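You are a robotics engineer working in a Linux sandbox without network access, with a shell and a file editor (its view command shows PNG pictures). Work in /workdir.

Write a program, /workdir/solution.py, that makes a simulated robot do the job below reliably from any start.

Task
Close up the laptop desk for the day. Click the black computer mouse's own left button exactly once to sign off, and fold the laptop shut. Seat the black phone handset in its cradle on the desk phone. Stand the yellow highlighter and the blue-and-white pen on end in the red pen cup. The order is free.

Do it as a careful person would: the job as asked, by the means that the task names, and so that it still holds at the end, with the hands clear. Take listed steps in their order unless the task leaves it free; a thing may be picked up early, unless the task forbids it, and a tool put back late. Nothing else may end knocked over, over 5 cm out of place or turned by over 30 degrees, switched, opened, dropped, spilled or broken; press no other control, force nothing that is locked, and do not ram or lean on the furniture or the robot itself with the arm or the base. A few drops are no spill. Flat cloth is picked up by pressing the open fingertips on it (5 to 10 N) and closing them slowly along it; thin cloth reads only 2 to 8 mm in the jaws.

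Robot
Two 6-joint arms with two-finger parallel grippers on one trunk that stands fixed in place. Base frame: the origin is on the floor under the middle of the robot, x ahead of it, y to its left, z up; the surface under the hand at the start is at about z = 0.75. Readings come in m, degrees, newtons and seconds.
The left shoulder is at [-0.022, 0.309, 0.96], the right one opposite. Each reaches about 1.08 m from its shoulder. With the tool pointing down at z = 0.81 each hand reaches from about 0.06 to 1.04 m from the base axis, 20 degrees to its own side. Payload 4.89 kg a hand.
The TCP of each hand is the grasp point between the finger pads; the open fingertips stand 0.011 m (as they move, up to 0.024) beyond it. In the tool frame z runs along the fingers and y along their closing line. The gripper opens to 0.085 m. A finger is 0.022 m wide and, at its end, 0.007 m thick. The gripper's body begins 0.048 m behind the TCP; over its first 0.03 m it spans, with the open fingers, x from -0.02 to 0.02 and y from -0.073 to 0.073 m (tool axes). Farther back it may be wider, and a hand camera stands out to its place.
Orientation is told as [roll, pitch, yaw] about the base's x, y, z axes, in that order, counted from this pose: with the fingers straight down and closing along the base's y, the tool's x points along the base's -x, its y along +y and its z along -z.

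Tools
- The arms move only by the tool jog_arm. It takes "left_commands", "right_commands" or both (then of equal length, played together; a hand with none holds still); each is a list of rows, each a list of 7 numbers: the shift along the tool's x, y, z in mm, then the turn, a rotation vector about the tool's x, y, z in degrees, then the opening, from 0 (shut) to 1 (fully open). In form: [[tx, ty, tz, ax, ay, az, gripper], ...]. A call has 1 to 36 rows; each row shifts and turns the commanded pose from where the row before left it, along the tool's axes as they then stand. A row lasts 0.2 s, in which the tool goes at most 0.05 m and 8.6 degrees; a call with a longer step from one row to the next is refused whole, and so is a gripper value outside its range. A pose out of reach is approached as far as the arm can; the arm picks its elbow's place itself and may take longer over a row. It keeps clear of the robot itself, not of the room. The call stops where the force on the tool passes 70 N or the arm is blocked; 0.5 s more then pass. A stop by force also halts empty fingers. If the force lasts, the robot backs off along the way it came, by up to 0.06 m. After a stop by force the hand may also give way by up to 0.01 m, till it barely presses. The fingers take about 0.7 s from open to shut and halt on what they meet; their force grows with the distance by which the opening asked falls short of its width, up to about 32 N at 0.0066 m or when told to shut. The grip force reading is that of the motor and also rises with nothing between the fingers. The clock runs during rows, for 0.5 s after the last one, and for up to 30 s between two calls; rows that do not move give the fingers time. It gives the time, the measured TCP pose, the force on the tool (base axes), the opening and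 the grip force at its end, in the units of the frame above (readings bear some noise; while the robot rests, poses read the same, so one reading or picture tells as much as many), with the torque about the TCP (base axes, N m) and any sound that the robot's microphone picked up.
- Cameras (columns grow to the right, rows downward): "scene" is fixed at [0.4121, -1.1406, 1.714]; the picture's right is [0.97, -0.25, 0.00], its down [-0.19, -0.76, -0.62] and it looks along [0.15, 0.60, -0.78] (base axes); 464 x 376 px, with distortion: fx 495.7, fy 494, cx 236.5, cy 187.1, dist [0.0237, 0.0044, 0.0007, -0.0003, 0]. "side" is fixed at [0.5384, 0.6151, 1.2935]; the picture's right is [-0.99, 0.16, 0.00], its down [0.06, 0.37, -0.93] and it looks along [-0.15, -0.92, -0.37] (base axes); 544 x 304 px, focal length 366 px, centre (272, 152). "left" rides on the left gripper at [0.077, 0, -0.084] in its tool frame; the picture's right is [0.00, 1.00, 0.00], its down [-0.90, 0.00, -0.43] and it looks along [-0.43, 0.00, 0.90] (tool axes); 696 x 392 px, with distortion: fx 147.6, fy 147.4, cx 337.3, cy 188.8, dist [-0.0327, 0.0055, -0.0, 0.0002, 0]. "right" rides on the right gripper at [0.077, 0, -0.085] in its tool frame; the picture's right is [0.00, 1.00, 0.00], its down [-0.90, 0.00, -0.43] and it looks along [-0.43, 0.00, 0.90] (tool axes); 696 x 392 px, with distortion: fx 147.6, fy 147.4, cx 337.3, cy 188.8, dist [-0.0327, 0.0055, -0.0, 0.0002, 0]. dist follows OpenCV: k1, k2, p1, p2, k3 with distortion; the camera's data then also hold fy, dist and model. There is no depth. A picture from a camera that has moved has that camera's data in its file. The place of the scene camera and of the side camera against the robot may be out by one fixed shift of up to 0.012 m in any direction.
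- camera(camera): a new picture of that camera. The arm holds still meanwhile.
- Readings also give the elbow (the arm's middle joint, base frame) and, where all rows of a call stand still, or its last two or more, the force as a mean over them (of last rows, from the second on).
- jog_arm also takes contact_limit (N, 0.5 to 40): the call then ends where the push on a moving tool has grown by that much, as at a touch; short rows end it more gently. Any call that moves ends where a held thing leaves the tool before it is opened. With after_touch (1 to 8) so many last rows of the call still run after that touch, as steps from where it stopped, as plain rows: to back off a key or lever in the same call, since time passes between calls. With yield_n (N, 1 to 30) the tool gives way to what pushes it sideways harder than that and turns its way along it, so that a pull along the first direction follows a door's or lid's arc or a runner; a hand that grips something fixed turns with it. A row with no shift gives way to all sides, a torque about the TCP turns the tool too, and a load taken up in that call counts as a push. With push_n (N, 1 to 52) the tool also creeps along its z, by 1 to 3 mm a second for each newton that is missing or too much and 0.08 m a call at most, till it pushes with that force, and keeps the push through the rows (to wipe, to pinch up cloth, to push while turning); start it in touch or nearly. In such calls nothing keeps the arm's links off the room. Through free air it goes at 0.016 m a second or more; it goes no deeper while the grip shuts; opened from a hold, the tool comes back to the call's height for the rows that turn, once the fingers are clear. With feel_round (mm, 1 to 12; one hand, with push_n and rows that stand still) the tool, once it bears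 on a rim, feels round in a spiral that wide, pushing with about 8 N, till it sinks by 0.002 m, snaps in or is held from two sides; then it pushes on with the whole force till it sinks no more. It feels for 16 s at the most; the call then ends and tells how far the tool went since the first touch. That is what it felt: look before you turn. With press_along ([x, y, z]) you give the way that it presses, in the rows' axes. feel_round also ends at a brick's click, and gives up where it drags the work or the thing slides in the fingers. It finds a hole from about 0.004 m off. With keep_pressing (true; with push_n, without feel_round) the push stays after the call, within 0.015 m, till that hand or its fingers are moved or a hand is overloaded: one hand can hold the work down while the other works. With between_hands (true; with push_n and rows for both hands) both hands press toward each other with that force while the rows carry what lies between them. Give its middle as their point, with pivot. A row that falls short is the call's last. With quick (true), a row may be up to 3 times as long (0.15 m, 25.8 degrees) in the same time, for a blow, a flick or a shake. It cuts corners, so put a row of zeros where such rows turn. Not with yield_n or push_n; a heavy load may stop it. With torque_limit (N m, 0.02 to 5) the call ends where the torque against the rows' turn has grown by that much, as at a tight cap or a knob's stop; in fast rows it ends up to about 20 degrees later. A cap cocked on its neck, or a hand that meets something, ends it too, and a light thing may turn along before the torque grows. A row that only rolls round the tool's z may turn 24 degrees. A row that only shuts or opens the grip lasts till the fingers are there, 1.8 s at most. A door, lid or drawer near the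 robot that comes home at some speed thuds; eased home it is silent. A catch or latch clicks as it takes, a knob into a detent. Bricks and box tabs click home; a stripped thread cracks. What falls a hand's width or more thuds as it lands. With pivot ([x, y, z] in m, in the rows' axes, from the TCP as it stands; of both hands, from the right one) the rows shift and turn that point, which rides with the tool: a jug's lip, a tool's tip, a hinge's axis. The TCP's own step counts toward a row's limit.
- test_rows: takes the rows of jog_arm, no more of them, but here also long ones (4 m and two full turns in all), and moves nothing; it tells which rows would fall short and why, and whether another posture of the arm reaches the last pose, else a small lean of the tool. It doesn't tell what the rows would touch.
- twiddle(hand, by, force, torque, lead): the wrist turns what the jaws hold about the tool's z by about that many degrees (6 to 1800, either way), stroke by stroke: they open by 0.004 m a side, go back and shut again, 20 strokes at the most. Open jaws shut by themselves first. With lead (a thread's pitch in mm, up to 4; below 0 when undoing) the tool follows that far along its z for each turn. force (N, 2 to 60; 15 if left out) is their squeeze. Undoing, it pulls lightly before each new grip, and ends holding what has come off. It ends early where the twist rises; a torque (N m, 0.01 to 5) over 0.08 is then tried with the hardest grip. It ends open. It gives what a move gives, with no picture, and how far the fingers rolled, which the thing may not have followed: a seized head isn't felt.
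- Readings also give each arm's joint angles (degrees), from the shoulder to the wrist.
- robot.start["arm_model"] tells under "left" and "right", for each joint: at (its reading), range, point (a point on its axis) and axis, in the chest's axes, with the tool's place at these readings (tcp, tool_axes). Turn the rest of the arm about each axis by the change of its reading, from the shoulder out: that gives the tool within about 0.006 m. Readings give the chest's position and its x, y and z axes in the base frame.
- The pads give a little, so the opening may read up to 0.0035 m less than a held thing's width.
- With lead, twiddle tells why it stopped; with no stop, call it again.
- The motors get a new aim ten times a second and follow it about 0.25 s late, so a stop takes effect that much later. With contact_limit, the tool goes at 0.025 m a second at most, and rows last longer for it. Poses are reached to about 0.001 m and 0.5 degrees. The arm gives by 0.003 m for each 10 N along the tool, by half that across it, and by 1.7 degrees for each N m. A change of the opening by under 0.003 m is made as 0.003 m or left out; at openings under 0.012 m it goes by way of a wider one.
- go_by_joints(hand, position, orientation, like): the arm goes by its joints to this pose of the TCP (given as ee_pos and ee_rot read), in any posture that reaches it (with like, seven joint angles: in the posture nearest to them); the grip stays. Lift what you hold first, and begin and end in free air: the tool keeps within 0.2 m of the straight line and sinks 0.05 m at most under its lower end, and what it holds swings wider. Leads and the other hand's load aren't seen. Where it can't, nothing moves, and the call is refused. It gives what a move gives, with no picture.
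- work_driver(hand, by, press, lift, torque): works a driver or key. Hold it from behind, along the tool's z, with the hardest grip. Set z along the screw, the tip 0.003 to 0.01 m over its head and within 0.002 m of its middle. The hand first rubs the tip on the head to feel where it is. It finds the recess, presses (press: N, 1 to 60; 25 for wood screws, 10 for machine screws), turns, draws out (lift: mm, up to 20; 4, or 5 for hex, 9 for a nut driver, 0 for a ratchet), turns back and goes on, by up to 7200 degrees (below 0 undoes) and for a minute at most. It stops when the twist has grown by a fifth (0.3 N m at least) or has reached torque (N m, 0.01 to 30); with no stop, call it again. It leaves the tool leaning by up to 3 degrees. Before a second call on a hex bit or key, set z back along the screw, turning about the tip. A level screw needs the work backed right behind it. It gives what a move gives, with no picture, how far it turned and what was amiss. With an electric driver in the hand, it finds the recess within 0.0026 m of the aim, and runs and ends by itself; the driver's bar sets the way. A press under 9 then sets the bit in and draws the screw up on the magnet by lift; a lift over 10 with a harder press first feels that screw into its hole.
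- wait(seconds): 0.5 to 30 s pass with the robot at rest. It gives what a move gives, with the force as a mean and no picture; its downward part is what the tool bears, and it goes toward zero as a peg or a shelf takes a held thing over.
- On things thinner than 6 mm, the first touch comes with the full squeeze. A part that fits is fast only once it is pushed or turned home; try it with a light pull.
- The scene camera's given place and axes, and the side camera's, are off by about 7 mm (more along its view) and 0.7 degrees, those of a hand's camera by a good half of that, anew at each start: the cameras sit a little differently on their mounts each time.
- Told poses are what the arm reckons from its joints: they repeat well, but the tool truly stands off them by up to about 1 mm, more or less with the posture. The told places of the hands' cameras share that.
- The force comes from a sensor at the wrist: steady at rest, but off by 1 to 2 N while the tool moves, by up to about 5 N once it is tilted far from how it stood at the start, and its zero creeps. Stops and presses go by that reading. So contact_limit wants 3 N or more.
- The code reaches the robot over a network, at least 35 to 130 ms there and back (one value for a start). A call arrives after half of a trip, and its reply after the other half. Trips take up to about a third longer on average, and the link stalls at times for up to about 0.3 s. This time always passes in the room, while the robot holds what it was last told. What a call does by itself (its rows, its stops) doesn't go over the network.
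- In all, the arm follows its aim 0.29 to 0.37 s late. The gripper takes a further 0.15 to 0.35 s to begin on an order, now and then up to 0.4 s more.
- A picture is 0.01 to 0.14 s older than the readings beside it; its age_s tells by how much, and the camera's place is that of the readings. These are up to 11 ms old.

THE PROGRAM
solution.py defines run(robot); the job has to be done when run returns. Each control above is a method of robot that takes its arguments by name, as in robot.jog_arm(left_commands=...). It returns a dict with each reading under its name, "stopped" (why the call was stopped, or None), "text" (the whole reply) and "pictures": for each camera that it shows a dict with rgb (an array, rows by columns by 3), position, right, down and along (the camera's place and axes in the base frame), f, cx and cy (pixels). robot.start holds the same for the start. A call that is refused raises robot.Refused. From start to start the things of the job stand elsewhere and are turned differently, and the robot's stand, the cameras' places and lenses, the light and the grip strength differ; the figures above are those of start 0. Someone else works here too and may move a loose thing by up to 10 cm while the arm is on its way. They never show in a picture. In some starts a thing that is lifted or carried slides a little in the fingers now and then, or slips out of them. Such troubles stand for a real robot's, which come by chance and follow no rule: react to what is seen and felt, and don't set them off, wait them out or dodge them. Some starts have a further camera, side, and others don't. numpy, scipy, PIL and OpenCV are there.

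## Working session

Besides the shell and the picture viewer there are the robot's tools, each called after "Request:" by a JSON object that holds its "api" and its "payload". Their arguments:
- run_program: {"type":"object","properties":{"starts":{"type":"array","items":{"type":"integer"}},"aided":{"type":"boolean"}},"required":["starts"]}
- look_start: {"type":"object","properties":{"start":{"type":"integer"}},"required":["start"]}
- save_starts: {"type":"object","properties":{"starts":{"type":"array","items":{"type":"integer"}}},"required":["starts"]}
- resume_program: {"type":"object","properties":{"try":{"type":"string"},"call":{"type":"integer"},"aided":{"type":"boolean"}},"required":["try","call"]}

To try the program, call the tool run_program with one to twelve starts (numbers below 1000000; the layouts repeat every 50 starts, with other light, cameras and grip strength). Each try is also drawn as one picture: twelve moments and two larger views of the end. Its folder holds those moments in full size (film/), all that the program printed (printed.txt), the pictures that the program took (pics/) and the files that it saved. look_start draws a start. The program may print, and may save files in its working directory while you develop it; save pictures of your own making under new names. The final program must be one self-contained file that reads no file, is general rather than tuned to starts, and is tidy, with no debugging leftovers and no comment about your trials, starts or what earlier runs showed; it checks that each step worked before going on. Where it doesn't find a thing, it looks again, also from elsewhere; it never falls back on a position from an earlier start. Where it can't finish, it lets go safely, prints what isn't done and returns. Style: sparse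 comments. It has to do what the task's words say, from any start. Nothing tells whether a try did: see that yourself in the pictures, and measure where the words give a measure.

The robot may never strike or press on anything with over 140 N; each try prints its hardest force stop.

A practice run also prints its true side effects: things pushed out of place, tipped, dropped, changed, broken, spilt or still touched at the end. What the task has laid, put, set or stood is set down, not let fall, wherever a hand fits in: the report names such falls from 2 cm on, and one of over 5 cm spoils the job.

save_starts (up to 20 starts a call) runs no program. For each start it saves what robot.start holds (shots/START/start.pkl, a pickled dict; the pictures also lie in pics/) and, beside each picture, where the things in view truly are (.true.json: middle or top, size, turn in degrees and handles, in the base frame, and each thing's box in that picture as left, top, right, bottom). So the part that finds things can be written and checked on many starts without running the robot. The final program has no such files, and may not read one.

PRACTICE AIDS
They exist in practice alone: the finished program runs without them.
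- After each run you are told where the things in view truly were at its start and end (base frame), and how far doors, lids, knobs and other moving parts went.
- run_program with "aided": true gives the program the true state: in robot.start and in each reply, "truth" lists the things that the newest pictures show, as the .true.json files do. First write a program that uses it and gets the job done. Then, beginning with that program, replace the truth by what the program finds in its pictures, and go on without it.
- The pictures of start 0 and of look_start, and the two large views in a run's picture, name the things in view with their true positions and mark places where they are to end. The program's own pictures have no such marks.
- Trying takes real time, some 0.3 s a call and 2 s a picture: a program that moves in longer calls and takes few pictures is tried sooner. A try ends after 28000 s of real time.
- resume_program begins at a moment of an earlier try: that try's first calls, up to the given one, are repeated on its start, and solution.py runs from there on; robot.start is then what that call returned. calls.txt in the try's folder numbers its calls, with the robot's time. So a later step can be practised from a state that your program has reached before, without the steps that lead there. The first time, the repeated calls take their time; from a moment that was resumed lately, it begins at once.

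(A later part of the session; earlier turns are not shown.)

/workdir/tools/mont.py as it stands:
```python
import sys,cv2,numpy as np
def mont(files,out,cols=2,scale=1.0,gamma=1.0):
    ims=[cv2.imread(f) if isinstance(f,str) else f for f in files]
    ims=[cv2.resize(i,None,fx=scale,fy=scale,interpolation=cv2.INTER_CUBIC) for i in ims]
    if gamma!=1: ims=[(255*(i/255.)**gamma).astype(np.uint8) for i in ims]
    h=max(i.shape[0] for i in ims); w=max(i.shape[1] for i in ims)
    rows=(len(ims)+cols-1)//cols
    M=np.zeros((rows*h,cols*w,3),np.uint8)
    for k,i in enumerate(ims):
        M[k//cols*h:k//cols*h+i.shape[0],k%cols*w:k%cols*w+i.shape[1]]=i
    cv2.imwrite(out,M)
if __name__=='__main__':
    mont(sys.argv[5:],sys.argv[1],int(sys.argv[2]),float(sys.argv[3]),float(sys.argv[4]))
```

```bash
cd /workdir; cat src/desk.py
```

```text
# ---------------------------------------------------------------- the things

# One way that a thing can look: its coloured parts, the support that proves it, and its own frame above the desk.
Look = namedtuple("Look", "parts least rest", defaults=[np.eye(4)])
Sighting = namedtuple("Sighting", "margin frame look")


class Thing:
    """Sights are the heading, the angle from the vertical and the distance of each close look at its aim point."""

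    def __init__(self, name, looks, yaws, sights, aim=(0, 0, 0), boxes=(), step=0.004):
        self.name, self.looks, self.yaws, self.step = name, looks, yaws, step
        self.sights, self.aim, self.boxes = sights, aim, boxes

    def solids(self, T):
        return [Cup(T[:3, 3])] if self is CUP else [Box(T, low, high) for low, high in self.boxes]


class Stick(Thing):
    """A long thing. Its frame has z along it toward its head and y across its wider side."""

    def __init__(self, name, looks, yaws, sights, size):
        self.half = np.array(size) / 2
        super().__init__(name, looks, yaws, sights, boxes=[(-self.half, self.half)])

    def load(self, grasp):
        return balls(np.linalg.inv(grasp), self.half, min(self.half[0], 0.007))


FLAT, ON_EDGE = np.c_[UP, -Y, X], np.c_[Y, UP, X]
POCKET_FLOOR, POCKET_RIM = 0.012, 0.042
LID_LENGTH, LID_BACK, HINGE = 0.215, 0.005, np.array([0.109, 0, 0.024])
LID = block((-LID_LENGTH, -0.175, 0), (0, 0.175, LID_BACK))
DOME = rings(*((0.014 + 0.0187 * np.sin(a), 0.0536 * np.cos(a), 0.0307 * np.cos(a)) for a in np.linspace(-0.7, 1.3, 7)))
PAD = np.vstack([rings((0.003, 0.04, 0.04)) + (x, y, 0) for x in (-0.05, 0.05) for y in (-0.07, 0.07)])
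DISPLAY = np.array([(x, y, z) for x, z in ((0.0395, 0.0792), (0.0626, 0.0891)) for y in (-0.1285, -0.0385)])
SIGNAL_LIGHT = rings((0.0703, 0.0043, 0.0043)) + (0.0159, -0.1216, 0)

PHONE = Thing("phone",
              [Look([(block((-0.0862, -0.03, 0), (0.0805, 0.0301, POCKET_RIM)), "dark"), (DISPLAY, "pale"),
                     (SIGNAL_LIGHT, "pale")], 0.52)],
              range(-90, 91, 5), [(-50, 40, 0.27), (-95, 25, 0.27)], (0, -0.05, 0.05),
              [((-0.088, -0.03, 0), (0.08, 0.03, POCKET_RIM))]
              + [((x, -0.14, 0), (0.08, -0.032, z)) for x, z in ((-0.088, 0.055), (-0.04, 0.075), (0.01, 0.092))])
LAPTOP = Thing("laptop", [Look([(block((-0.106, -0.174, 0), (0.111, 0.174, top)), "dark")], 0.5) for top in (0.013, 0.028)],
               range(-30, 31, 3), [(-60, 35, 0.38), (20, 30, 0.38)], (0, 0, 0.02),
               [((-0.11, -0.175, 0), (0.115, 0.175, 0.018))])
MAT = Thing("mat", [Look([(PAD, "dark")], 0.6)], range(-90, 90, 5), [(-80, 20, 0.3), (30, 20, 0.3)])
MOUSE = Thing("mouse", [Look([(DOME, "on mat", "off mat")], 0.2)],
              range(-80, 90, 10), [(-80, 20, 0.19), (30, 20, 0.19), (140, 20, 0.19)], (0, 0, 0.023),
              [((-0.053, -0.031, 0), (0.053, 0.031, 0.041))], 0.0025)
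CUP = Thing("cup", [Look([(rings((0, 0.031, 0.031), (0.1035, 0.0426, 0.0426)), "red")], 0.5)],
            [0], [(-150, 0, 0.2)], (0, 0, Cup.RIM - DESK))
HANDSET = Stick("handset",
                [Look([(block((-0.0117, -0.0216, -0.002), (0.0117, 0.0216, 0.148), 0.007), "dark")], 0.45, pose(p=0.075 * UP)),
                 Look([(block((-0.074, -0.0216, 0), (0.074, 0.0216, 0.0245), 0.007), "dark")], 0.6, pose(FLAT, 0.013 * UP)),
                 Look([(block((-0.074, -0.0117, 0), (0.074, 0.0117, 0.0445), 0.007), "dark")], 0.6, pose(ON_EDGE, 0.023 * UP))],
                range(0, 180, 10), [(-140, 25, 0.26), (-60, 25, 0.26), (-15, 0, 0.26), (30, 25, 0.26)], (0.026, 0.046, 0.15))
HIGHLIGHTER = Stick("highlighter",
                    [Look([(block((-0.0107, -0.012, 0), (0.0395, 0.012, 0.0145)), "yellow"),
                           (block((-0.04, -0.012, 0), (-0.0107, 0.012, 0.0145)), "dark")], 0.42, pose(FLAT, 0.008 * UP))],
                    range(0, 360, 12), [(0, 10, 0.22)], (0.016, 0.024, 0.081))
PEN = Stick("pen",
            [Look([(block((0.0238, -0.0048, 0.004), (0.07, 0.0048, 0.006)), "blue"),
                   (block((-0.059, -0.004, 0.004), (0.0238, 0.004, 0.006)), "pale")], 0.6, pose(FLAT, 0.0048 * UP))],
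            range(0, 360, 5), [(0, 10, 0.22)], (0.0095, 0.0095, 0.14))


def furniture(phone):
    """What stands round the work, placed from the desk phone."""
    copier = phone @ placed(-0.185, -0.141, 0, 0)
    desk = copier @ placed(0, 0, 0, 50)
    return [Box(copier, (0, -0.39, 0), (0.36, 0, 0.275)), Box(copier, (0.003, -0.39, 0), (0.36, -0.007, 0.288)),
            Box(copier, (-0.025, -0.33, 0), (0, -0.06, 0.12)), Box(copier, (-0.043, -0.365, 0.2), (0, -0.02, 0.265)),
            Box(copier, (0.012, -0.39, 0.27), (0.35, -0.053, 0.34)),  # paper stack
            Box(desk, (0.365, -1, 0), (1, 2, 1)), Box(desk, (0.22, -1, 0.56), (1, 2, 1)),  # wall and shelf
            Box(desk, (-0.02, 0.09, 0.565), (0.4, 0.165, 0.7)),  # lamp
            Box(desk, (0.23, -0.35, 0), (0.4, -0.15, 0.55)),  # plant
            Box(desk @ placed(-0.037, 0.393, 0, 17), (0, 0, 0), (0.155, 0.45, 0.025)),  # keyboard
            Box(desk @ placed(-0.24, -0.035, 0, 35), (-0.08, -0.02, 0), (0.08, 0.02, 0.06)),  # stapler
            Box(desk, (0.12, 0.44, 0), (0.34, 0.72, 0.035))]  # cables


def lid_frame(laptop, angle):
    """Origin on the hinge, -x along the lid, z out of its back."""
    return laptop @ pose(turn(Y, angle), HINGE)


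def split_at_mat(views, mat):
    """The black mouse shows by its sheen on the mat and by its darkness beside it."""
    for view in views:
        inside = view.covered(apply(mat, PAD), -3) & np.isfinite(view.layers["log"])
        log, share = (cv2.GaussianBlur(np.float32(np.where(inside, a, 0)), (0, 0), 4) for a in (view.layers["log"], 1))
        view.layers["on mat"] = np.where(inside, 3 + (view.layers["log"] - log / (share + 1e-6)) / 0.13, np.nan)
        view.layers["off mat"] = np.where(view.covered(apply(mat, PAD), 2), np.nan, view.layers["dark"])


def apart(A, B):
    return norm(A[:2, 3] - B[:2, 3])


# ---------------------------------------------------------------- keeping track

WORK_AREA = (0.2, -1.0), (1.05, 0.2)
TOUR = ((0.45, -0.56, 0, 0), (0.55, -0.52, -15, 35), (0.52, -0.46, -85, 25), (0.58, -0.42, -140, 20),
        (0.44, -0.28, -140, 25), (0.46, -0.12, 0, 0), (0.48, -0.3, 70, 25))
TOUR_HEIGHT, CAMERA = 1.04, np.array([0.077, 0, -0.084])
SWINGS = (0, 20, -20, 40, -40, 70, -70, 110, -110, 150, -150)


class Desk:
    """Finds things with the hand's camera and tells the arm where they are."""

    def __init__(self, robot, arm):
        self.robot, self.arm = robot, arm
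        self.mount, self.lid_angle, self.tours = np.eye(4), None, 0
        self.seen, self.misses, self.doubts = {}, Counter(), {}

    def __getitem__(self, thing):
        return self.seen[thing].frame @ self.seen[thing].look.rest

    def look(self):
        self.arm.jog([[0] * 6])
        return View(self.robot.camera(camera="right")["pictures"]["right"], self.arm.pose, self.arm.width, self.mount)

    def tour(self):
        """Pictures of the whole desk, from other sides each time."""
        self.arm.opening, swing = FULL_WIDTH, SWINGS[self.tours % 3]
        self.tours += 1
        stops = (pose(pointing(heading + swing, tilt), (x, y, TOUR_HEIGHT)) for x, y, heading, tilt in TOUR)
        views = [self.look() for stop in stops if self.arm.reach(stop, 0.02)]
        if not views:
            raise Setback("there is no room to look round")
        return views

    def close_views(self, target, sights, swing=0):
        self.arm.opening, views = FULL_WIDTH, []
        for heading, zenith, distance in sights:
            for more, farther in sorted(product(SWINGS, (0, 0.04, 0.09)), key=lambda way: abs(way[0]) + 800 * way[1]):
                R, ray = (pointing(heading + swing + more, tilt) for tilt in (zenith - 10, zenith))
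                if self.arm.reach(pose(R, target - (distance + farther) * ray[:, 2] - R @ CAMERA), 0.02):
                    views.append(self.look())
                    break
        if not views:
            raise Setback("there is no room for a close look")
        return views

    def survey(self):
        views = self.tour()
        self.mount = find_mount(views)
        for view in views:
            view.mount = self.mount
        for thing in (PHONE, LAPTOP, MAT, MOUSE, CUP, HANDSET, HIGHLIGHTER, PEN):
            if thing is not MOUSE or MAT in self.seen:
                best = self.sightings(thing, views)[0]
                if best.margin > (0 if thing in (PHONE, MAT) else -0.12):
                    self.note(thing, best, views)
            if PHONE not in self.seen:
                raise Setback("the desk phone is not in sight")

    def prepare(self, thing, views):
        if thing is MOUSE:
            split_at_mat(views, fit(views, MAT.looks[0].parts, self[MAT]))
        return views

    def vacant(self, thing, point):
        """Whether nothing else that is known takes up this point."""
        others = [shape for name, group in self.arm.obstacles.items() if name != thing.name for shape in group]
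        return not isinstance(thing, Stick) or min(shape.distance(point) for shape in others) > 0

    def sightings(self, thing, views, near=None):
        """The likeliest places of a thing, best first; a positive margin proves one."""
        self.prepare(thing, views)
        near = self[MAT] if near is None and thing is MOUSE else near
        grid = Grid(*(WORK_AREA if near is None else near[:2, 3] + [[-0.17], [0.17]]), thing.step)
        rough, found = [], []
        for look in thing.looks:
            frames = (T for T in search(views, look.parts, grid, thing.yaws) if self.vacant(thing, (T @ look.rest)[:3, 3]))
            last = [self.seen[thing].frame] if thing in self.seen and self.seen[thing].look is look else []
            for T in last + list(islice(frames, 12)):
                T = fit(views, look.parts, T, reaches=(4, 2))
                rough.append(Sighting(support(views, look.parts, T) - look.least, T, look))
        for _, T, look in sorted(rough, key=lambda s: -s.margin)[:6]:
            T = fit(views, look.parts, T)
            found.append(Sighting(support(views, look.parts, T) - look.least, T, look))
        found.sort(key=lambda s: -s.margin)
        return [s for i, s in enumerate(found) if all(apart(s.frame, better.frame) > 0.04 for better in found[:i])]

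    def note(self, thing, sighting, views):
        if thing is PHONE and (PHONE not in self.seen or apart(self[PHONE], sighting.frame) < 0.02):
            self.arm.obstacles["furniture"] = furniture(sighting.frame)
        self.seen[thing] = sighting
        T = self[thing]
        self.arm.obstacles[thing.name] = thing.solids(T)
        if thing is LAPTOP:
            self.lid_angle = max(range(0, 130), key=lambda angle: support(views, [(LID, "dark")], lid_frame(T, angle)))
            self.arm.obstacles["lid"] = [Box(lid_frame(T, self.lid_angle), (-0.22, -0.175, -0.006), (0, 0.175, 0.006))]

    def expect(self, stick, frame):
        self.note(stick, Sighting(0, frame, stick.looks[0]), [])

    def guesses(self, thing):
        if thing in self.seen:
            yield self[thing]
        for _, T, look in [s for s in self.sightings(thing, self.tour()) if s.margin > -0.2][:3]:
            yield T @ look.rest

    def find(self, thing):
        """Measures a thing from close by; where it is gone, looks over the whole desk for it."""
        for guess in self.guesses(thing):
            for _ in range(3):
                views = self.close_views(apply(guess, thing.aim), thing.sights, SWINGS[self.misses[thing] % 5])
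                best, *others = self.sightings(thing, views, guess)
                proven = best.margin > max([0] + [other.margin + 0.08 for other in others])
                aimed, guess = guess, best.frame @ best.look.rest
                if proven and apart(aimed, guess) < 0.03:
                    self.note(thing, best, views)
                    return guess
                self.misses[thing] += not proven
                if best.margin < -0.1:
                    break
        raise Setback("the %s is not in sight" % thing.name)

    def confirm(self, thing):
        """A last look before the hand closes in. A place that was doubted and then found again stands."""
        views, (_, T, look) = self.prepare(thing, [self.look()]), self.seen[thing]
        parts = [(apply(lid_frame(np.eye(4), self.lid_angle), LID), "dark")] if thing is LAPTOP else look.parts
        now = fit(views, parts, T)
        if support(views, parts, now) < 0.35 or apart(now, T) > 0.008:
            if thing not in self.doubts or apart(self.doubts[thing], T) > 0.005:
                self.doubts[thing] = T
                raise Setback("the %s has moved" % thing.name)

    def glimpse(self, thing):
        """Finds a thing near its last place without moving the hand."""
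        views = [self.look()]
        best = self.sightings(thing, views, self[thing])[0]
        if best.margin > 0:
            self.note(thing, best, views)
        elif support(views, self.seen[thing].look.parts, self.seen[thing].frame) < 0:
            raise Setback("the %s has moved" % thing.name)
        return self[thing]

    def in_cup(self, stick):
        """Whether the stick's colour shows in the cup from straight above, and it does not lie beside it."""
        cup, view = self.find(CUP), self.look()
        colour = stick.looks[0].parts[0][1]
        mouth = rings((0.105, 0.039, 0.039), (max(0.105, 2 * stick.half[2]), *[0.039 if stick is HIGHLIGHTER else 0.055] * 2))
        spots = view.layers[colour][view.covered(apply(cup, mouth), 0)] > 0.5
        area = spots.sum() * ((view.origin[2] - Cup.RIM) / view.focal[0]) ** 2
        self.area = area
        return area > 40e-6 and self.sightings(stick, [view], cup)[0].margin < 0

    def in_cradle(self):
        """Whether the handset stands upright in the pocket."""
        seated, parts = self[PHONE] @ pose(p=POCKET_FLOOR * UP), HANDSET.looks[0].parts
        views = self.close_views(apply(seated, 0.08 * UP), [(-20, 50, 0.27)])
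        now = fit(views, parts, seated)
        return support(views, parts, now) > 0.25 and apart(now, seated) < 0.012
```

```bash
cd /workdir; cat src/view.py src/vision.py; cat src/debug.py
```

```text
# ---------------------------------------------------------------- pictures

def hand_parts(width):
    """Convex pieces that cover the gripper, in the tool's frame."""
    a, e = width / 2, fingertip(width)
    finger = [(0.011, a, e), (0.011, a + 0.008, e), (0.011, a + 0.013, e - 0.04), (0.011, a, e - 0.04)]
    links = [(0.013, a, e - 0.04), (0.013, a + 0.033, e - 0.05), (0.02, 0.005, -0.08), (0.013, 0.072, -0.084)]
    body = [(0.027, 0.028, -0.061), (0.027, -0.028, -0.061), (0.04, 0.04, -0.11), (0.04, -0.04, -0.11)]
    return [np.vstack([part * (x, y, 1) for x in (1, -1)]) for part in np.array([finger, links, body]) for y in (1, -1)]


class View:
    """A picture of the hand's camera, split into layers that read NaN where the gripper is in the way."""

    def __init__(self, picture, tool, width, mount):
        axes = np.transpose([picture["right"], picture["down"], picture["along"]])
        self.told = pose(Rotation.from_matrix(axes).as_matrix(), picture["position"])
        self.tool, self.mount = tool, mount
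        self.focal = np.array([picture["f"], picture.get("fy", picture["f"])])
        self.centre = np.array([picture["cx"], picture["cy"]])
        self.lens = picture.get("dist", np.zeros(5))
        rgb = picture["rgb"].astype(np.float32)
        self.shape = rgb.shape[:2]
        hidden = np.zeros(self.shape, np.uint8)
        for part in hand_parts(width):
            cv2.fillConvexPoly(hidden, cv2.convexHull(np.int32(self.project(apply(tool, part)))), 1)
        hidden = cv2.dilate(hidden, np.ones((5, 5))) > 0
        grey = rgb.mean(2)
        plain = ~hidden & (np.ptp(rgb, axis=2) < 0.2 * grey)
        rgb /= np.median(rgb[plain & (grey >= np.percentile(grey[plain], 80))], axis=0)
        rgb[hidden] = np.nan
        (r, g, b), light = rgb.transpose(2, 0, 1), rgb.mean(2)
        self.layers = {"log": np.log(light + 0.05), "dark": (0.78 - np.sqrt(light)) / 0.16, "pale": (light - 0.1) / 0.15,
                       "red": ((r - np.maximum(g, b)) / (r + 0.2) - 0.05) / 0.15,
                       "yellow": ((np.minimum(r, g) - b) / (g + 0.3) - 0.08) / 0.15,
                       "blue": ((b - np.maximum(r, g)) / (b + 0.2) - 0.04) / 0.12}

    @property
    def camera(self):
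        return self.told @ self.mount

    @property
    def origin(self):
        return self.camera[:3, 3]

    def ideal(self, points):
        local = apply(np.linalg.inv(self.camera), points)
        return local[..., :2] / np.maximum(local[..., 2:], 1e-4)

    def project(self, points):
        xy = self.ideal(points)
        square = np.minimum((xy ** 2).sum(-1, keepdims=True), 12)
        k1, k2, p1, p2, k3 = self.lens
        scale = 1 + square * (k1 + square * (k2 + square * k3)) + 2 * (xy @ (p2, p1))[..., None]
        return np.clip((xy * scale + square * (p2, p1)) * self.focal + self.centre, -4000, 4000)

    def read(self, layer, pixels):
        grid = np.float32(pixels).reshape(-1, pixels.shape[-2], 2)
        return cv2.remap(self.layers[layer], grid, None, cv2.INTER_LINEAR, borderValue=np.nan).reshape(pixels.shape[:-1])

    def sample(self, layer, points):
        return self.read(layer, self.project(points))

    def covered(self, points, margin):
        """The pixels behind a convex body, grown or shrunk by a margin."""
        mask = np.zeros(self.shape, np.uint8)
        if abs(self.ideal(points)).max() < 20:
            cv2.fillPoly(mask, [np.int32(self.project(contour(points, self.ideal, 200)[0]) + 0.5)], 1)
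        return (cv2.dilate if margin > 0 else cv2.erode)(mask, np.ones((2 * abs(margin) + 1,) * 2)) > 0


class Grid:
    """A level sheet of points."""

    def __init__(self, low, high, step):
        self.low, self.step = np.array(low), step
        self.xy = np.stack(np.meshgrid(*(np.arange(a, b, step) for a, b in zip(low, high))), -1)

    def at(self, z):
        return np.dstack([self.xy, np.full(self.xy.shape[:2], z)])

    def point(self, cell, z):
        return np.r_[self.low + self.step * np.asarray(cell), z]


def matches(views):
    """Spots on the desk that two views share, each as placed by either view."""
    grid, z = Grid((0.15, -0.95), (1.05, 0.25), 0.002), DESK + 0.015
    sheets = []
    for view in views:
        sheet = view.sample("log", grid.at(z))
        seen = np.isfinite(sheet) & (norm(grid.xy - view.origin[:2], axis=2) < 1.5 * (view.origin[2] - z))
        sheet = cv2.GaussianBlur(np.nan_to_num(sheet), (0, 0), 0.8)
        sheet = np.uint8(np.clip(128 + 110 * (sheet - cv2.GaussianBlur(sheet, (0, 0), 6)), 0, 255))
        sheets.append((sheet, cv2.erode(np.uint8(seen), np.ones((17, 17)))))
    for i, j in combinations(range(len(views)), 2):
        (A, seen_a), (B, seen_b) = sheets[i], sheets[j]
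        a = cv2.goodFeaturesToTrack(A, 120, 0.08, 6, mask=seen_a & seen_b, blockSize=7)
        if a is None:
            continue
        b = cv2.calcOpticalFlowPyrLK(A, B, a, None, winSize=(15, 15), maxLevel=2)[0]
        back = cv2.calcOpticalFlowPyrLK(B, A, b, None, winSize=(15, 15), maxLevel=2)[0]
        for p, q, r in zip(a[:, 0], b[:, 0], back[:, 0]):
            if norm(p - r) < 0.3 and norm(p - q) < 10:
                patches = cv2.getRectSubPix(A, (13, 13), p), cv2.getRectSubPix(B, (13, 13), q)
                if cv2.matchTemplate(*patches, cv2.TM_CCOEFF_NORMED)[0, 0] > 0.85:
                    yield (views[i].told, views[j].told), (apply(np.linalg.inv(views[i].camera), grid.point(p, z)),
                                                           apply(np.linalg.inv(views[j].camera), grid.point(q, z)))


def nudge(x):
    """A pose from a shift in mm and a turn in degrees."""
    return pose(Rotation.from_rotvec(x[3:], degrees=True).as_matrix(), np.divide(x[:3], 1000))


def find_mount(views):
    """How the camera sits on the hand: the offset at which the rays to shared spots meet."""
    pairs = list(matches(views))
    if len(pairs) < 20:
        return np.eye(4)
    told, rays = (np.array(column) for column in zip(*pairs))
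    rays /= norm(rays, axis=2, keepdims=True)

    def misses(x):
        cameras = told @ nudge(x)
        u, v = np.einsum("nkij,nkj->kni", cameras[..., :3, :3], rays)
        base = cameras[:, 1, :3, 3] - cameras[:, 0, :3, 3]
        gap = (np.cross(u, v) * base).sum(1) / np.hypot(norm(np.cross(base, u), axis=1), norm(np.cross(base, v), axis=1))
        return np.r_[gap / 0.0014, x[:3] / 4, x[3:] / 0.4]

    rough = least_squares(misses, np.zeros(6), loss="soft_l1", f_scale=3).x
    return nudge(least_squares(misses, rough, loss="cauchy").x)


# ---------------------------------------------------------------- finding things

SHIFT_X, SHIFT_Y, SHIFT_Z, TIP_X, TIP_Y, SPIN = np.eye(6)
ON_DESK = np.array([SHIFT_X, SHIFT_Y, SPIN])


def block(low, high, radius=0):
    """Points that span a box with rounded edges."""
    core = np.array(list(product(*zip(np.add(low, radius), np.subtract(high, radius)))), float)
    out = np.array([d / norm(d) for d in product((-1, 0, 1), repeat=3) if any(d)])
    return (core[:, None] + radius * out).reshape(-1, 3) if radius else core


def rings(*sections):
    """Level ellipses, each given as height, half length and half width."""
    return np.array([level(a) * (rx, ry, 0) + z * UP for z, rx, ry in sections for a in range(0, 360, 15)])


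def contour(points, flatten, count):
    """Even steps round the outline of a convex body, and the outward normals in the flattened picture."""
    ring = points[cv2.convexHull(np.float32(flatten(points)), returnPoints=False)[:, 0]]
    ring = np.vstack([ring, ring[:1]])
    run = np.r_[0, np.cumsum(norm(np.diff(flatten(ring), axis=0), axis=1))]
    ticks = (np.arange(count) + 0.5 + np.array([[0], [-0.1], [0.1]])) * run[-1] / count
    spots, before, after = np.stack([np.interp(ticks, run, column) for column in ring.T], -1)
    tangent = flatten(after) - flatten(before)
    return spots, tangent[:, ::-1] * (1, -1) / np.maximum(norm(tangent, axis=1, keepdims=True), 1e-9)


def evidence(inner, outer):
    """Positive where an outline parts a thing from its ground, negative where the thing is missing."""
    return np.clip(inner - outer, -1, 1) - np.clip(1 - inner, 0, 1)


def each_layer(parts):
    """A part is a convex body and the layers that it shows in."""
    return [(points, layer) for points, *layers in parts for layer in layers]


def top_view(views, layer, grid, low, high):
    """A layer between two heights as seen from above; a dark thing has to be dark in every view."""
    levels = [grid.at(DESK + z) for z in np.linspace(low, high, 3 + int((high - low) / 0.04))[1:-1]]
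    values = np.array([view.sample(layer, points) for view, points in product(views, levels)])
    if layer in ("dark", "off mat"):
        return np.fmin.reduce(values)
    weights = np.isfinite(values) / np.array([norm(points - view.origin, axis=2) ** 4 for view, points in product(views, levels)])
    total = weights.sum(0)
    return np.float32((weights * np.nan_to_num(values)).sum(0) / np.where(total > 0, total, np.nan))


def search(views, parts, grid, yaws):
    """Places of a thing on the desk, likeliest first, judged by its outline as seen from above."""
    total = np.zeros((len(yaws), *grid.xy.shape[:2]), np.float32)
    for points, layer in each_layer(parts):
        pad = int(norm(points[:, :2], axis=1).max() / grid.step) + 4
        sheet = np.pad(top_view(views, layer, grid, points[:, 2].min(), points[:, 2].max()), pad, constant_values=np.nan)
        shifts = np.lib.stride_tricks.sliding_window_view(sheet, total.shape[1:])
        inset = min(1.5, np.ptp(points[:, :2], axis=0).min() / grid.step / 2)
        for score, yaw in zip(total, yaws):
            spots, normals = contour(points @ turn(UP, yaw).T, lambda p: p[:, :2], 24)
            inner, outer = (np.rint(spots[:, :2] / grid.step + d * normals).astype(int) + pad for d in (-inset, 2))
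            score += np.nan_to_num(evidence(shifts[inner[:, 1], inner[:, 0]], shifts[outer[:, 1], outer[:, 0]])).mean(0)
    peaks = np.argwhere(total == maximum_filter(total, (5, 7, 7)))
    for k, row, column in peaks[np.argsort(-total[tuple(peaks.T)])]:
        yield placed(*grid.xy[row, column], DESK, yaws[k])


def profiles(views, parts, T, ticks):
    """What each view shows across the outline of each part, at these distances in pixels."""
    for view, (points, layer) in product(views, each_layer(parts)):
        points = apply(T, points)
        if abs(view.ideal(points)).max() < 6:
            size = norm(np.ptp(view.project(points), axis=0))
            spots, normals = contour(points, view.project, int(np.clip(size, 8, 120)))
            values = view.read(layer, view.project(spots)[:, None] + ticks[:, None] * normals[:, None])
            seen = np.isfinite(values[:, abs(ticks) < 2]).all(1)
            if seen.any():
                yield view, spots[seen], normals[seen], values[seen]


def support(views, parts, T):
    """How well the pictures bear out a pose, from -0.3 to 1; a part that no view shows counts as 0."""
    scores = []
    for part in parts:
        found = [evidence(*values.T) for *_, values in profiles(views, [part], T, np.array([-1.5, 1.5]))]
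        scores.append(sum(max(e.sum(), -0.3 * len(e)) for e in found) / (sum(map(len, found)) + 3))
    return np.mean(scores)


def fit(views, parts, T, moves=ON_DESK, reaches=(3, 2, 1.2, 0.7, 0.4)):
    """Moves a thing, in its own frame, till its outlines lie on the edges in the pictures."""
    steps = np.array(list(product((0, -0.33, 0.33, -0.67, 0.67, -1, 1), repeat=len(moves))))
    for reach in reaches:
        middle = int(12 * reach) + 8
        trials = [T @ nudge(move) @ np.linalg.inv(T) for move in moves]
        rates, gains = [], []
        for view, spots, normals, values in profiles(views, parts, T, np.arange(-middle - 4, middle + 5) / 4):
            shifts = view.project(np.array([apply(trial, spots) for trial in trials])) - view.project(spots)
            rates.append((shifts * normals).sum(2).T)
            slope = np.nan_to_num((values[:, :-8] - values[:, 8:]) * np.clip(values[:, :-8], 0, 1))
            gains.append(slope / np.maximum(abs(slope).max(1, keepdims=True), 1))
        if not rates:
            break
        rates, gains = np.vstack(rates), np.vstack(gains)
        tries = reach * steps @ np.linalg.inv(np.linalg.cholesky(rates.T @ rates / len(rates) + 0.01 * np.eye(len(moves))))
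        cells = np.clip(np.rint(4 * tries @ rates.T).astype(int) + middle, 0, 2 * middle)
        T = T @ nudge(tries[gains[np.arange(len(gains)), cells].sum(1).argmax()] @ moves)
    return T


# ======== debug harness (not part of the program)
import pickle, sys as _sys
np.set_printoptions(precision=1, suppress=True, linewidth=200)
LOG = open('log.txt', 'a', buffering=1); TRUTH = {}; _print = print; STATE = {'n': 0, 'time': 0}
def log(*a): LOG.write('%5.0f ' % STATE['time'] + ' '.join(map(str, a)) + '\n')
def print(*a): log('>>>', *a); _print(*a)
def true_frame(name):
    T = TRUTH
    try:
        if name == 'cup': return placed(*T['pen cup']['centre'][:2], DESK, 0)
        if name == 'mouse': t = T['computer mouse']; return placed(*t['centre'][:2], DESK, t['yaw'] + 90)
        if name == 'mat': t = T['mouse mat']; return placed(*t['centre'][:2], DESK, t['yaw'] + 90)
        if name == 'laptop': t = T['laptop lid']; return placed(t['pivot'][0] - .109, t['centre'][1], DESK, 0)
        if name == 'phone': t = T['phone cradle']; return placed(*t['top'][:2], DESK, t['yaw'] + 90)
        if name == 'handset': t = T['phone handset']; return placed(*t['centre'][:2], DESK, t['yaw'] + 90)
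        if name == 'highlighter': t = T[name]; return placed(*(np.array(t['centre']) - .004 * level(t['yaw'] + 180))[:2], DESK, t['yaw'] + 180)
        if name == 'pen': t = T[name]; return placed(*t['centre'][:2], DESK, t['yaw'] - 90)
    except KeyError: return None
def error(name, F):
    G = true_frame(name)
    if G is None: return F[:2, 3].round(3).tolist(), round(bearing(F[:3, 0]))
    sym = {'cup': 1, 'mouse': 180, 'handset': 180, 'mat': 180}.get(name, 360); D = np.linalg.inv(G) @ F
    return np.r_[D[:2, 3] * 1000, (bearing(D[:3, 0]) + sym / 2) % sym - sym / 2]
def after(cls, name, hook):
    f = getattr(cls, name)
    def g(s, *a, **k):
        r = f(s, *a, **k); hook(s, r, *a, **k); return r
    setattr(cls, name, g)
def callers():
    f, out = _sys._getframe(1), []
    while f:
        if f.f_code.co_name in ('tour', 'confirm', 'glimpse', 'in_cup', 'in_cradle'): out.append(f.f_code.co_name)
        if f.f_code.co_name in ('find', 'confirm', 'in_cup'): out.append((f.f_locals.get('thing') or f.f_locals.get('stick')).name)
        f = f.f_back
    return ' '.join(out)
_init = Job.__init__
def init(s, robot):
    _init(s, robot); s.arm.job = s
    def take(r):
        STATE['time'] = r.get('time', STATE['time'])
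        for t in r.get('truth') or []:
            o = TRUTH.get(t['name']); c = lambda t: np.array(t.get('centre', t.get('top')))
            if o is not None and norm(c(o) - c(t)) > 0.003 and t['name'] != 'laptop lid' and not s.held and 'cap' not in t['name'] and 'key' not in t['name']:
                log('  moved', t['name'], c(o).tolist(), '->', c(t).tolist(), o.get('yaw'), t.get('yaw'), t.get('tilt'), 'tcp', r.get('right_ee_pos'))
            TRUTH[t['name']] = t
    def held(r):
        t = TRUTH.get({'handset': 'phone handset'}.get(s.held.name, s.held.name)) if s.held else None
        if not t: return ''
        R = Rotation.from_euler('xyz', r['right_ee_rot'], degrees=True).as_matrix() @ pointing(0)
        out = 'in hand %s tilt %s' % ((np.subtract(t['centre'], r['right_ee_pos']) @ R) * 1000, t['tilt'])
        P = true_frame('phone')
        if s.held is HANDSET and P is not None and norm(np.subtract(t['centre'], P[:3, 3])[:2]) < .08:
            out += ' | uvz %s yaw %s q %s' % (apply(np.linalg.inv(P), t['centre']) * 1000 - (0, 0, 87), (t['yaw'] + 140 + 90) % 180 - 90, r['right_joint angles'][3])
        return out
    take(robot.start)
    jog, camera = robot.jog_arm, robot.camera
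    def jog_arm(**a):
        r = jog(**a); take(r)
        if r['stopped'] and ('contact_limit' not in a or 'left the' in r['stopped']): log('  STOP', r['stopped'][:80], r.get('right_ee_pos'))
        if 'contact_limit' in a: log('   feel', a['contact_limit'], ('touch' if 'changed by as much' in r['stopped'] else r['stopped'][:90]) if r['stopped'] else 'free', r['right_ee_pos'], r['right_ft_force'], r['right_width'], held(r))
        elif s.held is HANDSET and len(s.arm.load): log('     carry', r['right_ee_pos'], held(r))
        if r.get('heard'): log('  HEARD', r['heard'])
        return r
    def cam(**a):
        r = camera(**a); take(r); p = dict(r['pictures']['right']); p.pop('rgb'); STATE['n'] += 1
        p.update(pose=s.arm.pose, width=s.arm.width, truth=dict(TRUTH), tag=callers(), mount=s.desk.mount)
        pickle.dump(p, open('%02d_%s.pkl' % (STATE['n'], p['tag'].replace(' ', '_')), 'wb'))
        return r
    robot.jog_arm, robot.camera = jog_arm, cam
Job.__init__ = init
after(Desk, 'sightings', lambda s, r, th, views, near=None: log(' see', th.name, 'pic', STATE['n'], len(views), 'views look', [l is r[0].look for l in th.looks].index(True), 'margin %.2f/%.2f' % (r[0].margin, r[1].margin if len(r) > 1 else -9), error(th.name, r[0].frame)))
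after(Desk, 'note', lambda s, r, th, *a: th is LAPTOP and log(' lid', s.lid_angle, TRUTH.get('laptop lid', {}).get('now')))
after(Desk, 'in_cup', lambda s, r, st: log(' in_cup', st.name, r, 'area %.0f' % (s.area * 1e6), 'pic', STATE['n'], TRUTH.get(st.name, {}).get('tilt')))
after(Desk, 'in_cradle', lambda s, r: log(' in_cradle', r, 'pic', STATE['n'], {k: TRUTH.get('phone handset', {}).get(k) for k in ('centre', 'tilt')}))
after(Job, 'pick', lambda s, r, st, T, g: log(' picked', st.name, 'width', r.width, 'end', r.end, 'axis tilt %.0f' % np.degrees(np.arccos(min(1, abs(r.tool[2, 2])))), (r.tool[:3, 3] - g.tool[:3, 3]) * 1000))
```

```bash
cd /workdir; ls runs/011_start4/ | head -60; ls runs/011_start4/pics | sed -n 60,80p; cat mont.py; sed -n 1,400p runs/011_start4/calls.txt | awk 'NR>=150 && NR<=185' | cut -c1-200
```

```text
01_tour.pkl
02_tour.pkl
03_tour.pkl
04_tour.pkl
05_tour.pkl
06_tour.pkl
07_tour.pkl
08_phone.pkl
09_phone.pkl
100_tour_cup_in_cup_pen.pkl
101_tour_cup_in_cup_pen.pkl
102_tour_cup_in_cup_pen.pkl
103_tour_cup_in_cup_pen.pkl
104_tour_cup_in_cup_pen.pkl
105_tour_cup_in_cup_pen.pkl
106_cup_in_cup_pen.pkl
107_tour_cup_in_cup_pen.pkl
108_tour_cup_in_cup_pen.pkl
109_tour_cup_in_cup_pen.pkl
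10_tour_handset.pkl
110_tour_cup_in_cup_pen.pkl
111_tour_cup_in_cup_pen.pkl
112_tour_cup_in_cup_pen.pkl
113_cup_in_cup_pen.pkl
114_tour_cup_in_cup_pen.pkl
115_tour_cup_in_cup_pen.pkl
116_tour_cup_in_cup_pen.pkl
117_tour_cup_in_cup_pen.pkl
118_tour_cup_in_cup_pen.pkl
119_tour_cup_in_cup_pen.pkl
11_tour_handset.pkl
120_tour_cup_in_cup_pen.pkl
12_tour_handset.pkl
13_tour_handset.pkl
14_tour_handset.pkl
15_tour_handset.pkl
16_tour_handset.pkl
17_handset.pkl
18_handset.pkl
19_handset.pkl
20_handset.pkl
21_confirm_handset.pkl
22_in_cradle.pkl
23_mouse.pkl
24_mouse.pkl
25_mouse.pkl
26_confirm_mouse.pkl
27_laptop.pkl
28_laptop.pkl
29_confirm_laptop.pkl
30_laptop.pkl
31_laptop.pkl
32_cup_in_cup_highlighter.pkl
33_in_cup_highlighter.pkl
34_highlighter.pkl
35_confirm_highlighter.pkl
36_glimpse.pkl
37_cup_in_cup_highlighter.pkl
38_tour_cup_in_cup_highlighter.pkl
39_tour_cup_in_cup_highlighter.pkl
114_right.png
123_right.json
123_right.png
126_right.json
126_right.png
130_right.json
130_right.png
140_right.json
140_right.png
143_right.json
143_right.png
147_right.json
147_right.png
149_right.json
149_right.png
152_right.json
152_right.png
156_right.json
156_right.png
165_right.json
165_right.png
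150 286.1 s camera
151 288.2 s jog_arm
152 289.2 s jog_arm
153 289.3 s camera
154 292.1 s jog_arm
155 293.1 s jog_arm
156 293.3 s camera
157 295.9 s jog_arm
158 296.9 s jog_arm
159 297.0 s camera
160 301.7 s jog_arm
161 302.7 s jog_arm
162 302.8 s camera
163 305.9 s jog_arm
164 306.9 s jog_arm
165 307.0 s camera
166 313.0 s jog_arm
167 314.0 s jog_arm
168 314.1 s camera
169 318.6 s jog_arm
170 319.6 s jog_arm
171 319.8 s camera
172 321.9 s jog_arm
173 323.0 s jog_arm
174 323.1 s camera
175 325.9 s jog_arm
176 326.9 s jog_arm
177 327.0 s camera
178 329.5 s jog_arm
179 330.5 s jog_arm
180 330.7 s camera
181 332.7 s jog_arm
182 333.7 s jog_arm
183 333.8 s camera
184 338.5 s jog_arm
185 339.5 s jog_armcat: mont.py: No such file or directory
```

```bash
cd /workdir; ls . tools 2>/dev/null; awk 'NR>=108 && NR<=135' runs/011_start4/calls.txt | cut -c1-200; ls runs/011_start4/pics | sort -n | awk -F_ '$1>=110 && $1<=135' | grep png
```

```text
.:
build.sh
exp
log.txt
old
pics
runs
shots
solution.py
src
start0
tools
v

tools:
ba.py
dims.py
dtest.py
dtest2.py
geo.py
mock.py
mockrun.py
mont.py
runs.py
tab.py
vt.py
vtest.py
108 202.8 s jog_arm
109 207.9 s jog_arm
110 210.8 s jog_arm
111 212.6 s jog_arm
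112 215.4 s jog_arm
113 216.4 s jog_arm
114 216.5 s camera
115 219.2 s jog_arm
116 220.2 s jog_arm
117 220.3 s camera
118 225.7 s jog_arm
119 226.7 s jog_arm
120 226.8 s camera
121 228.0 s jog_arm
122 228.1 s camera
123 233.0 s jog_arm
124 234.0 s jog_arm
125 234.2 s camera
126 239.3 s jog_arm
127 240.3 s jog_arm
128 240.4 s camera
129 243.5 s jog_arm
130 246.4 s jog_arm
131 247.4 s jog_arm
132 249.0 s jog_arm
133 250.6 s jog_arm
134 254.7 s jog_arm
135 255.7 s jog_arm
110_right.png
114_right.png
123_right.png
126_right.png
130_right.png
```

```bash
cd /workdir; ls runs/011_start4/pics/*_right.png | sort -t/ -k4 -n | sed -n 30,40p; F=$(ls runs/011_start4/pics/*_right.png | sort -t/ -k4 -n | sed -n 33,38p); python tools/mont.py v/a.png 2 1 1 $F
```

```text
runs/011_start4/pics/130_right.png
runs/011_start4/pics/140_right.png
runs/011_start4/pics/143_right.png
runs/011_start4/pics/147_right.png
runs/011_start4/pics/149_right.png
runs/011_start4/pics/152_right.png
runs/011_start4/pics/156_right.png
runs/011_start4/pics/165_right.png
runs/011_start4/pics/177_right.png
runs/011_start4/pics/181_right.png
runs/011_start4/pics/184_right.png
```

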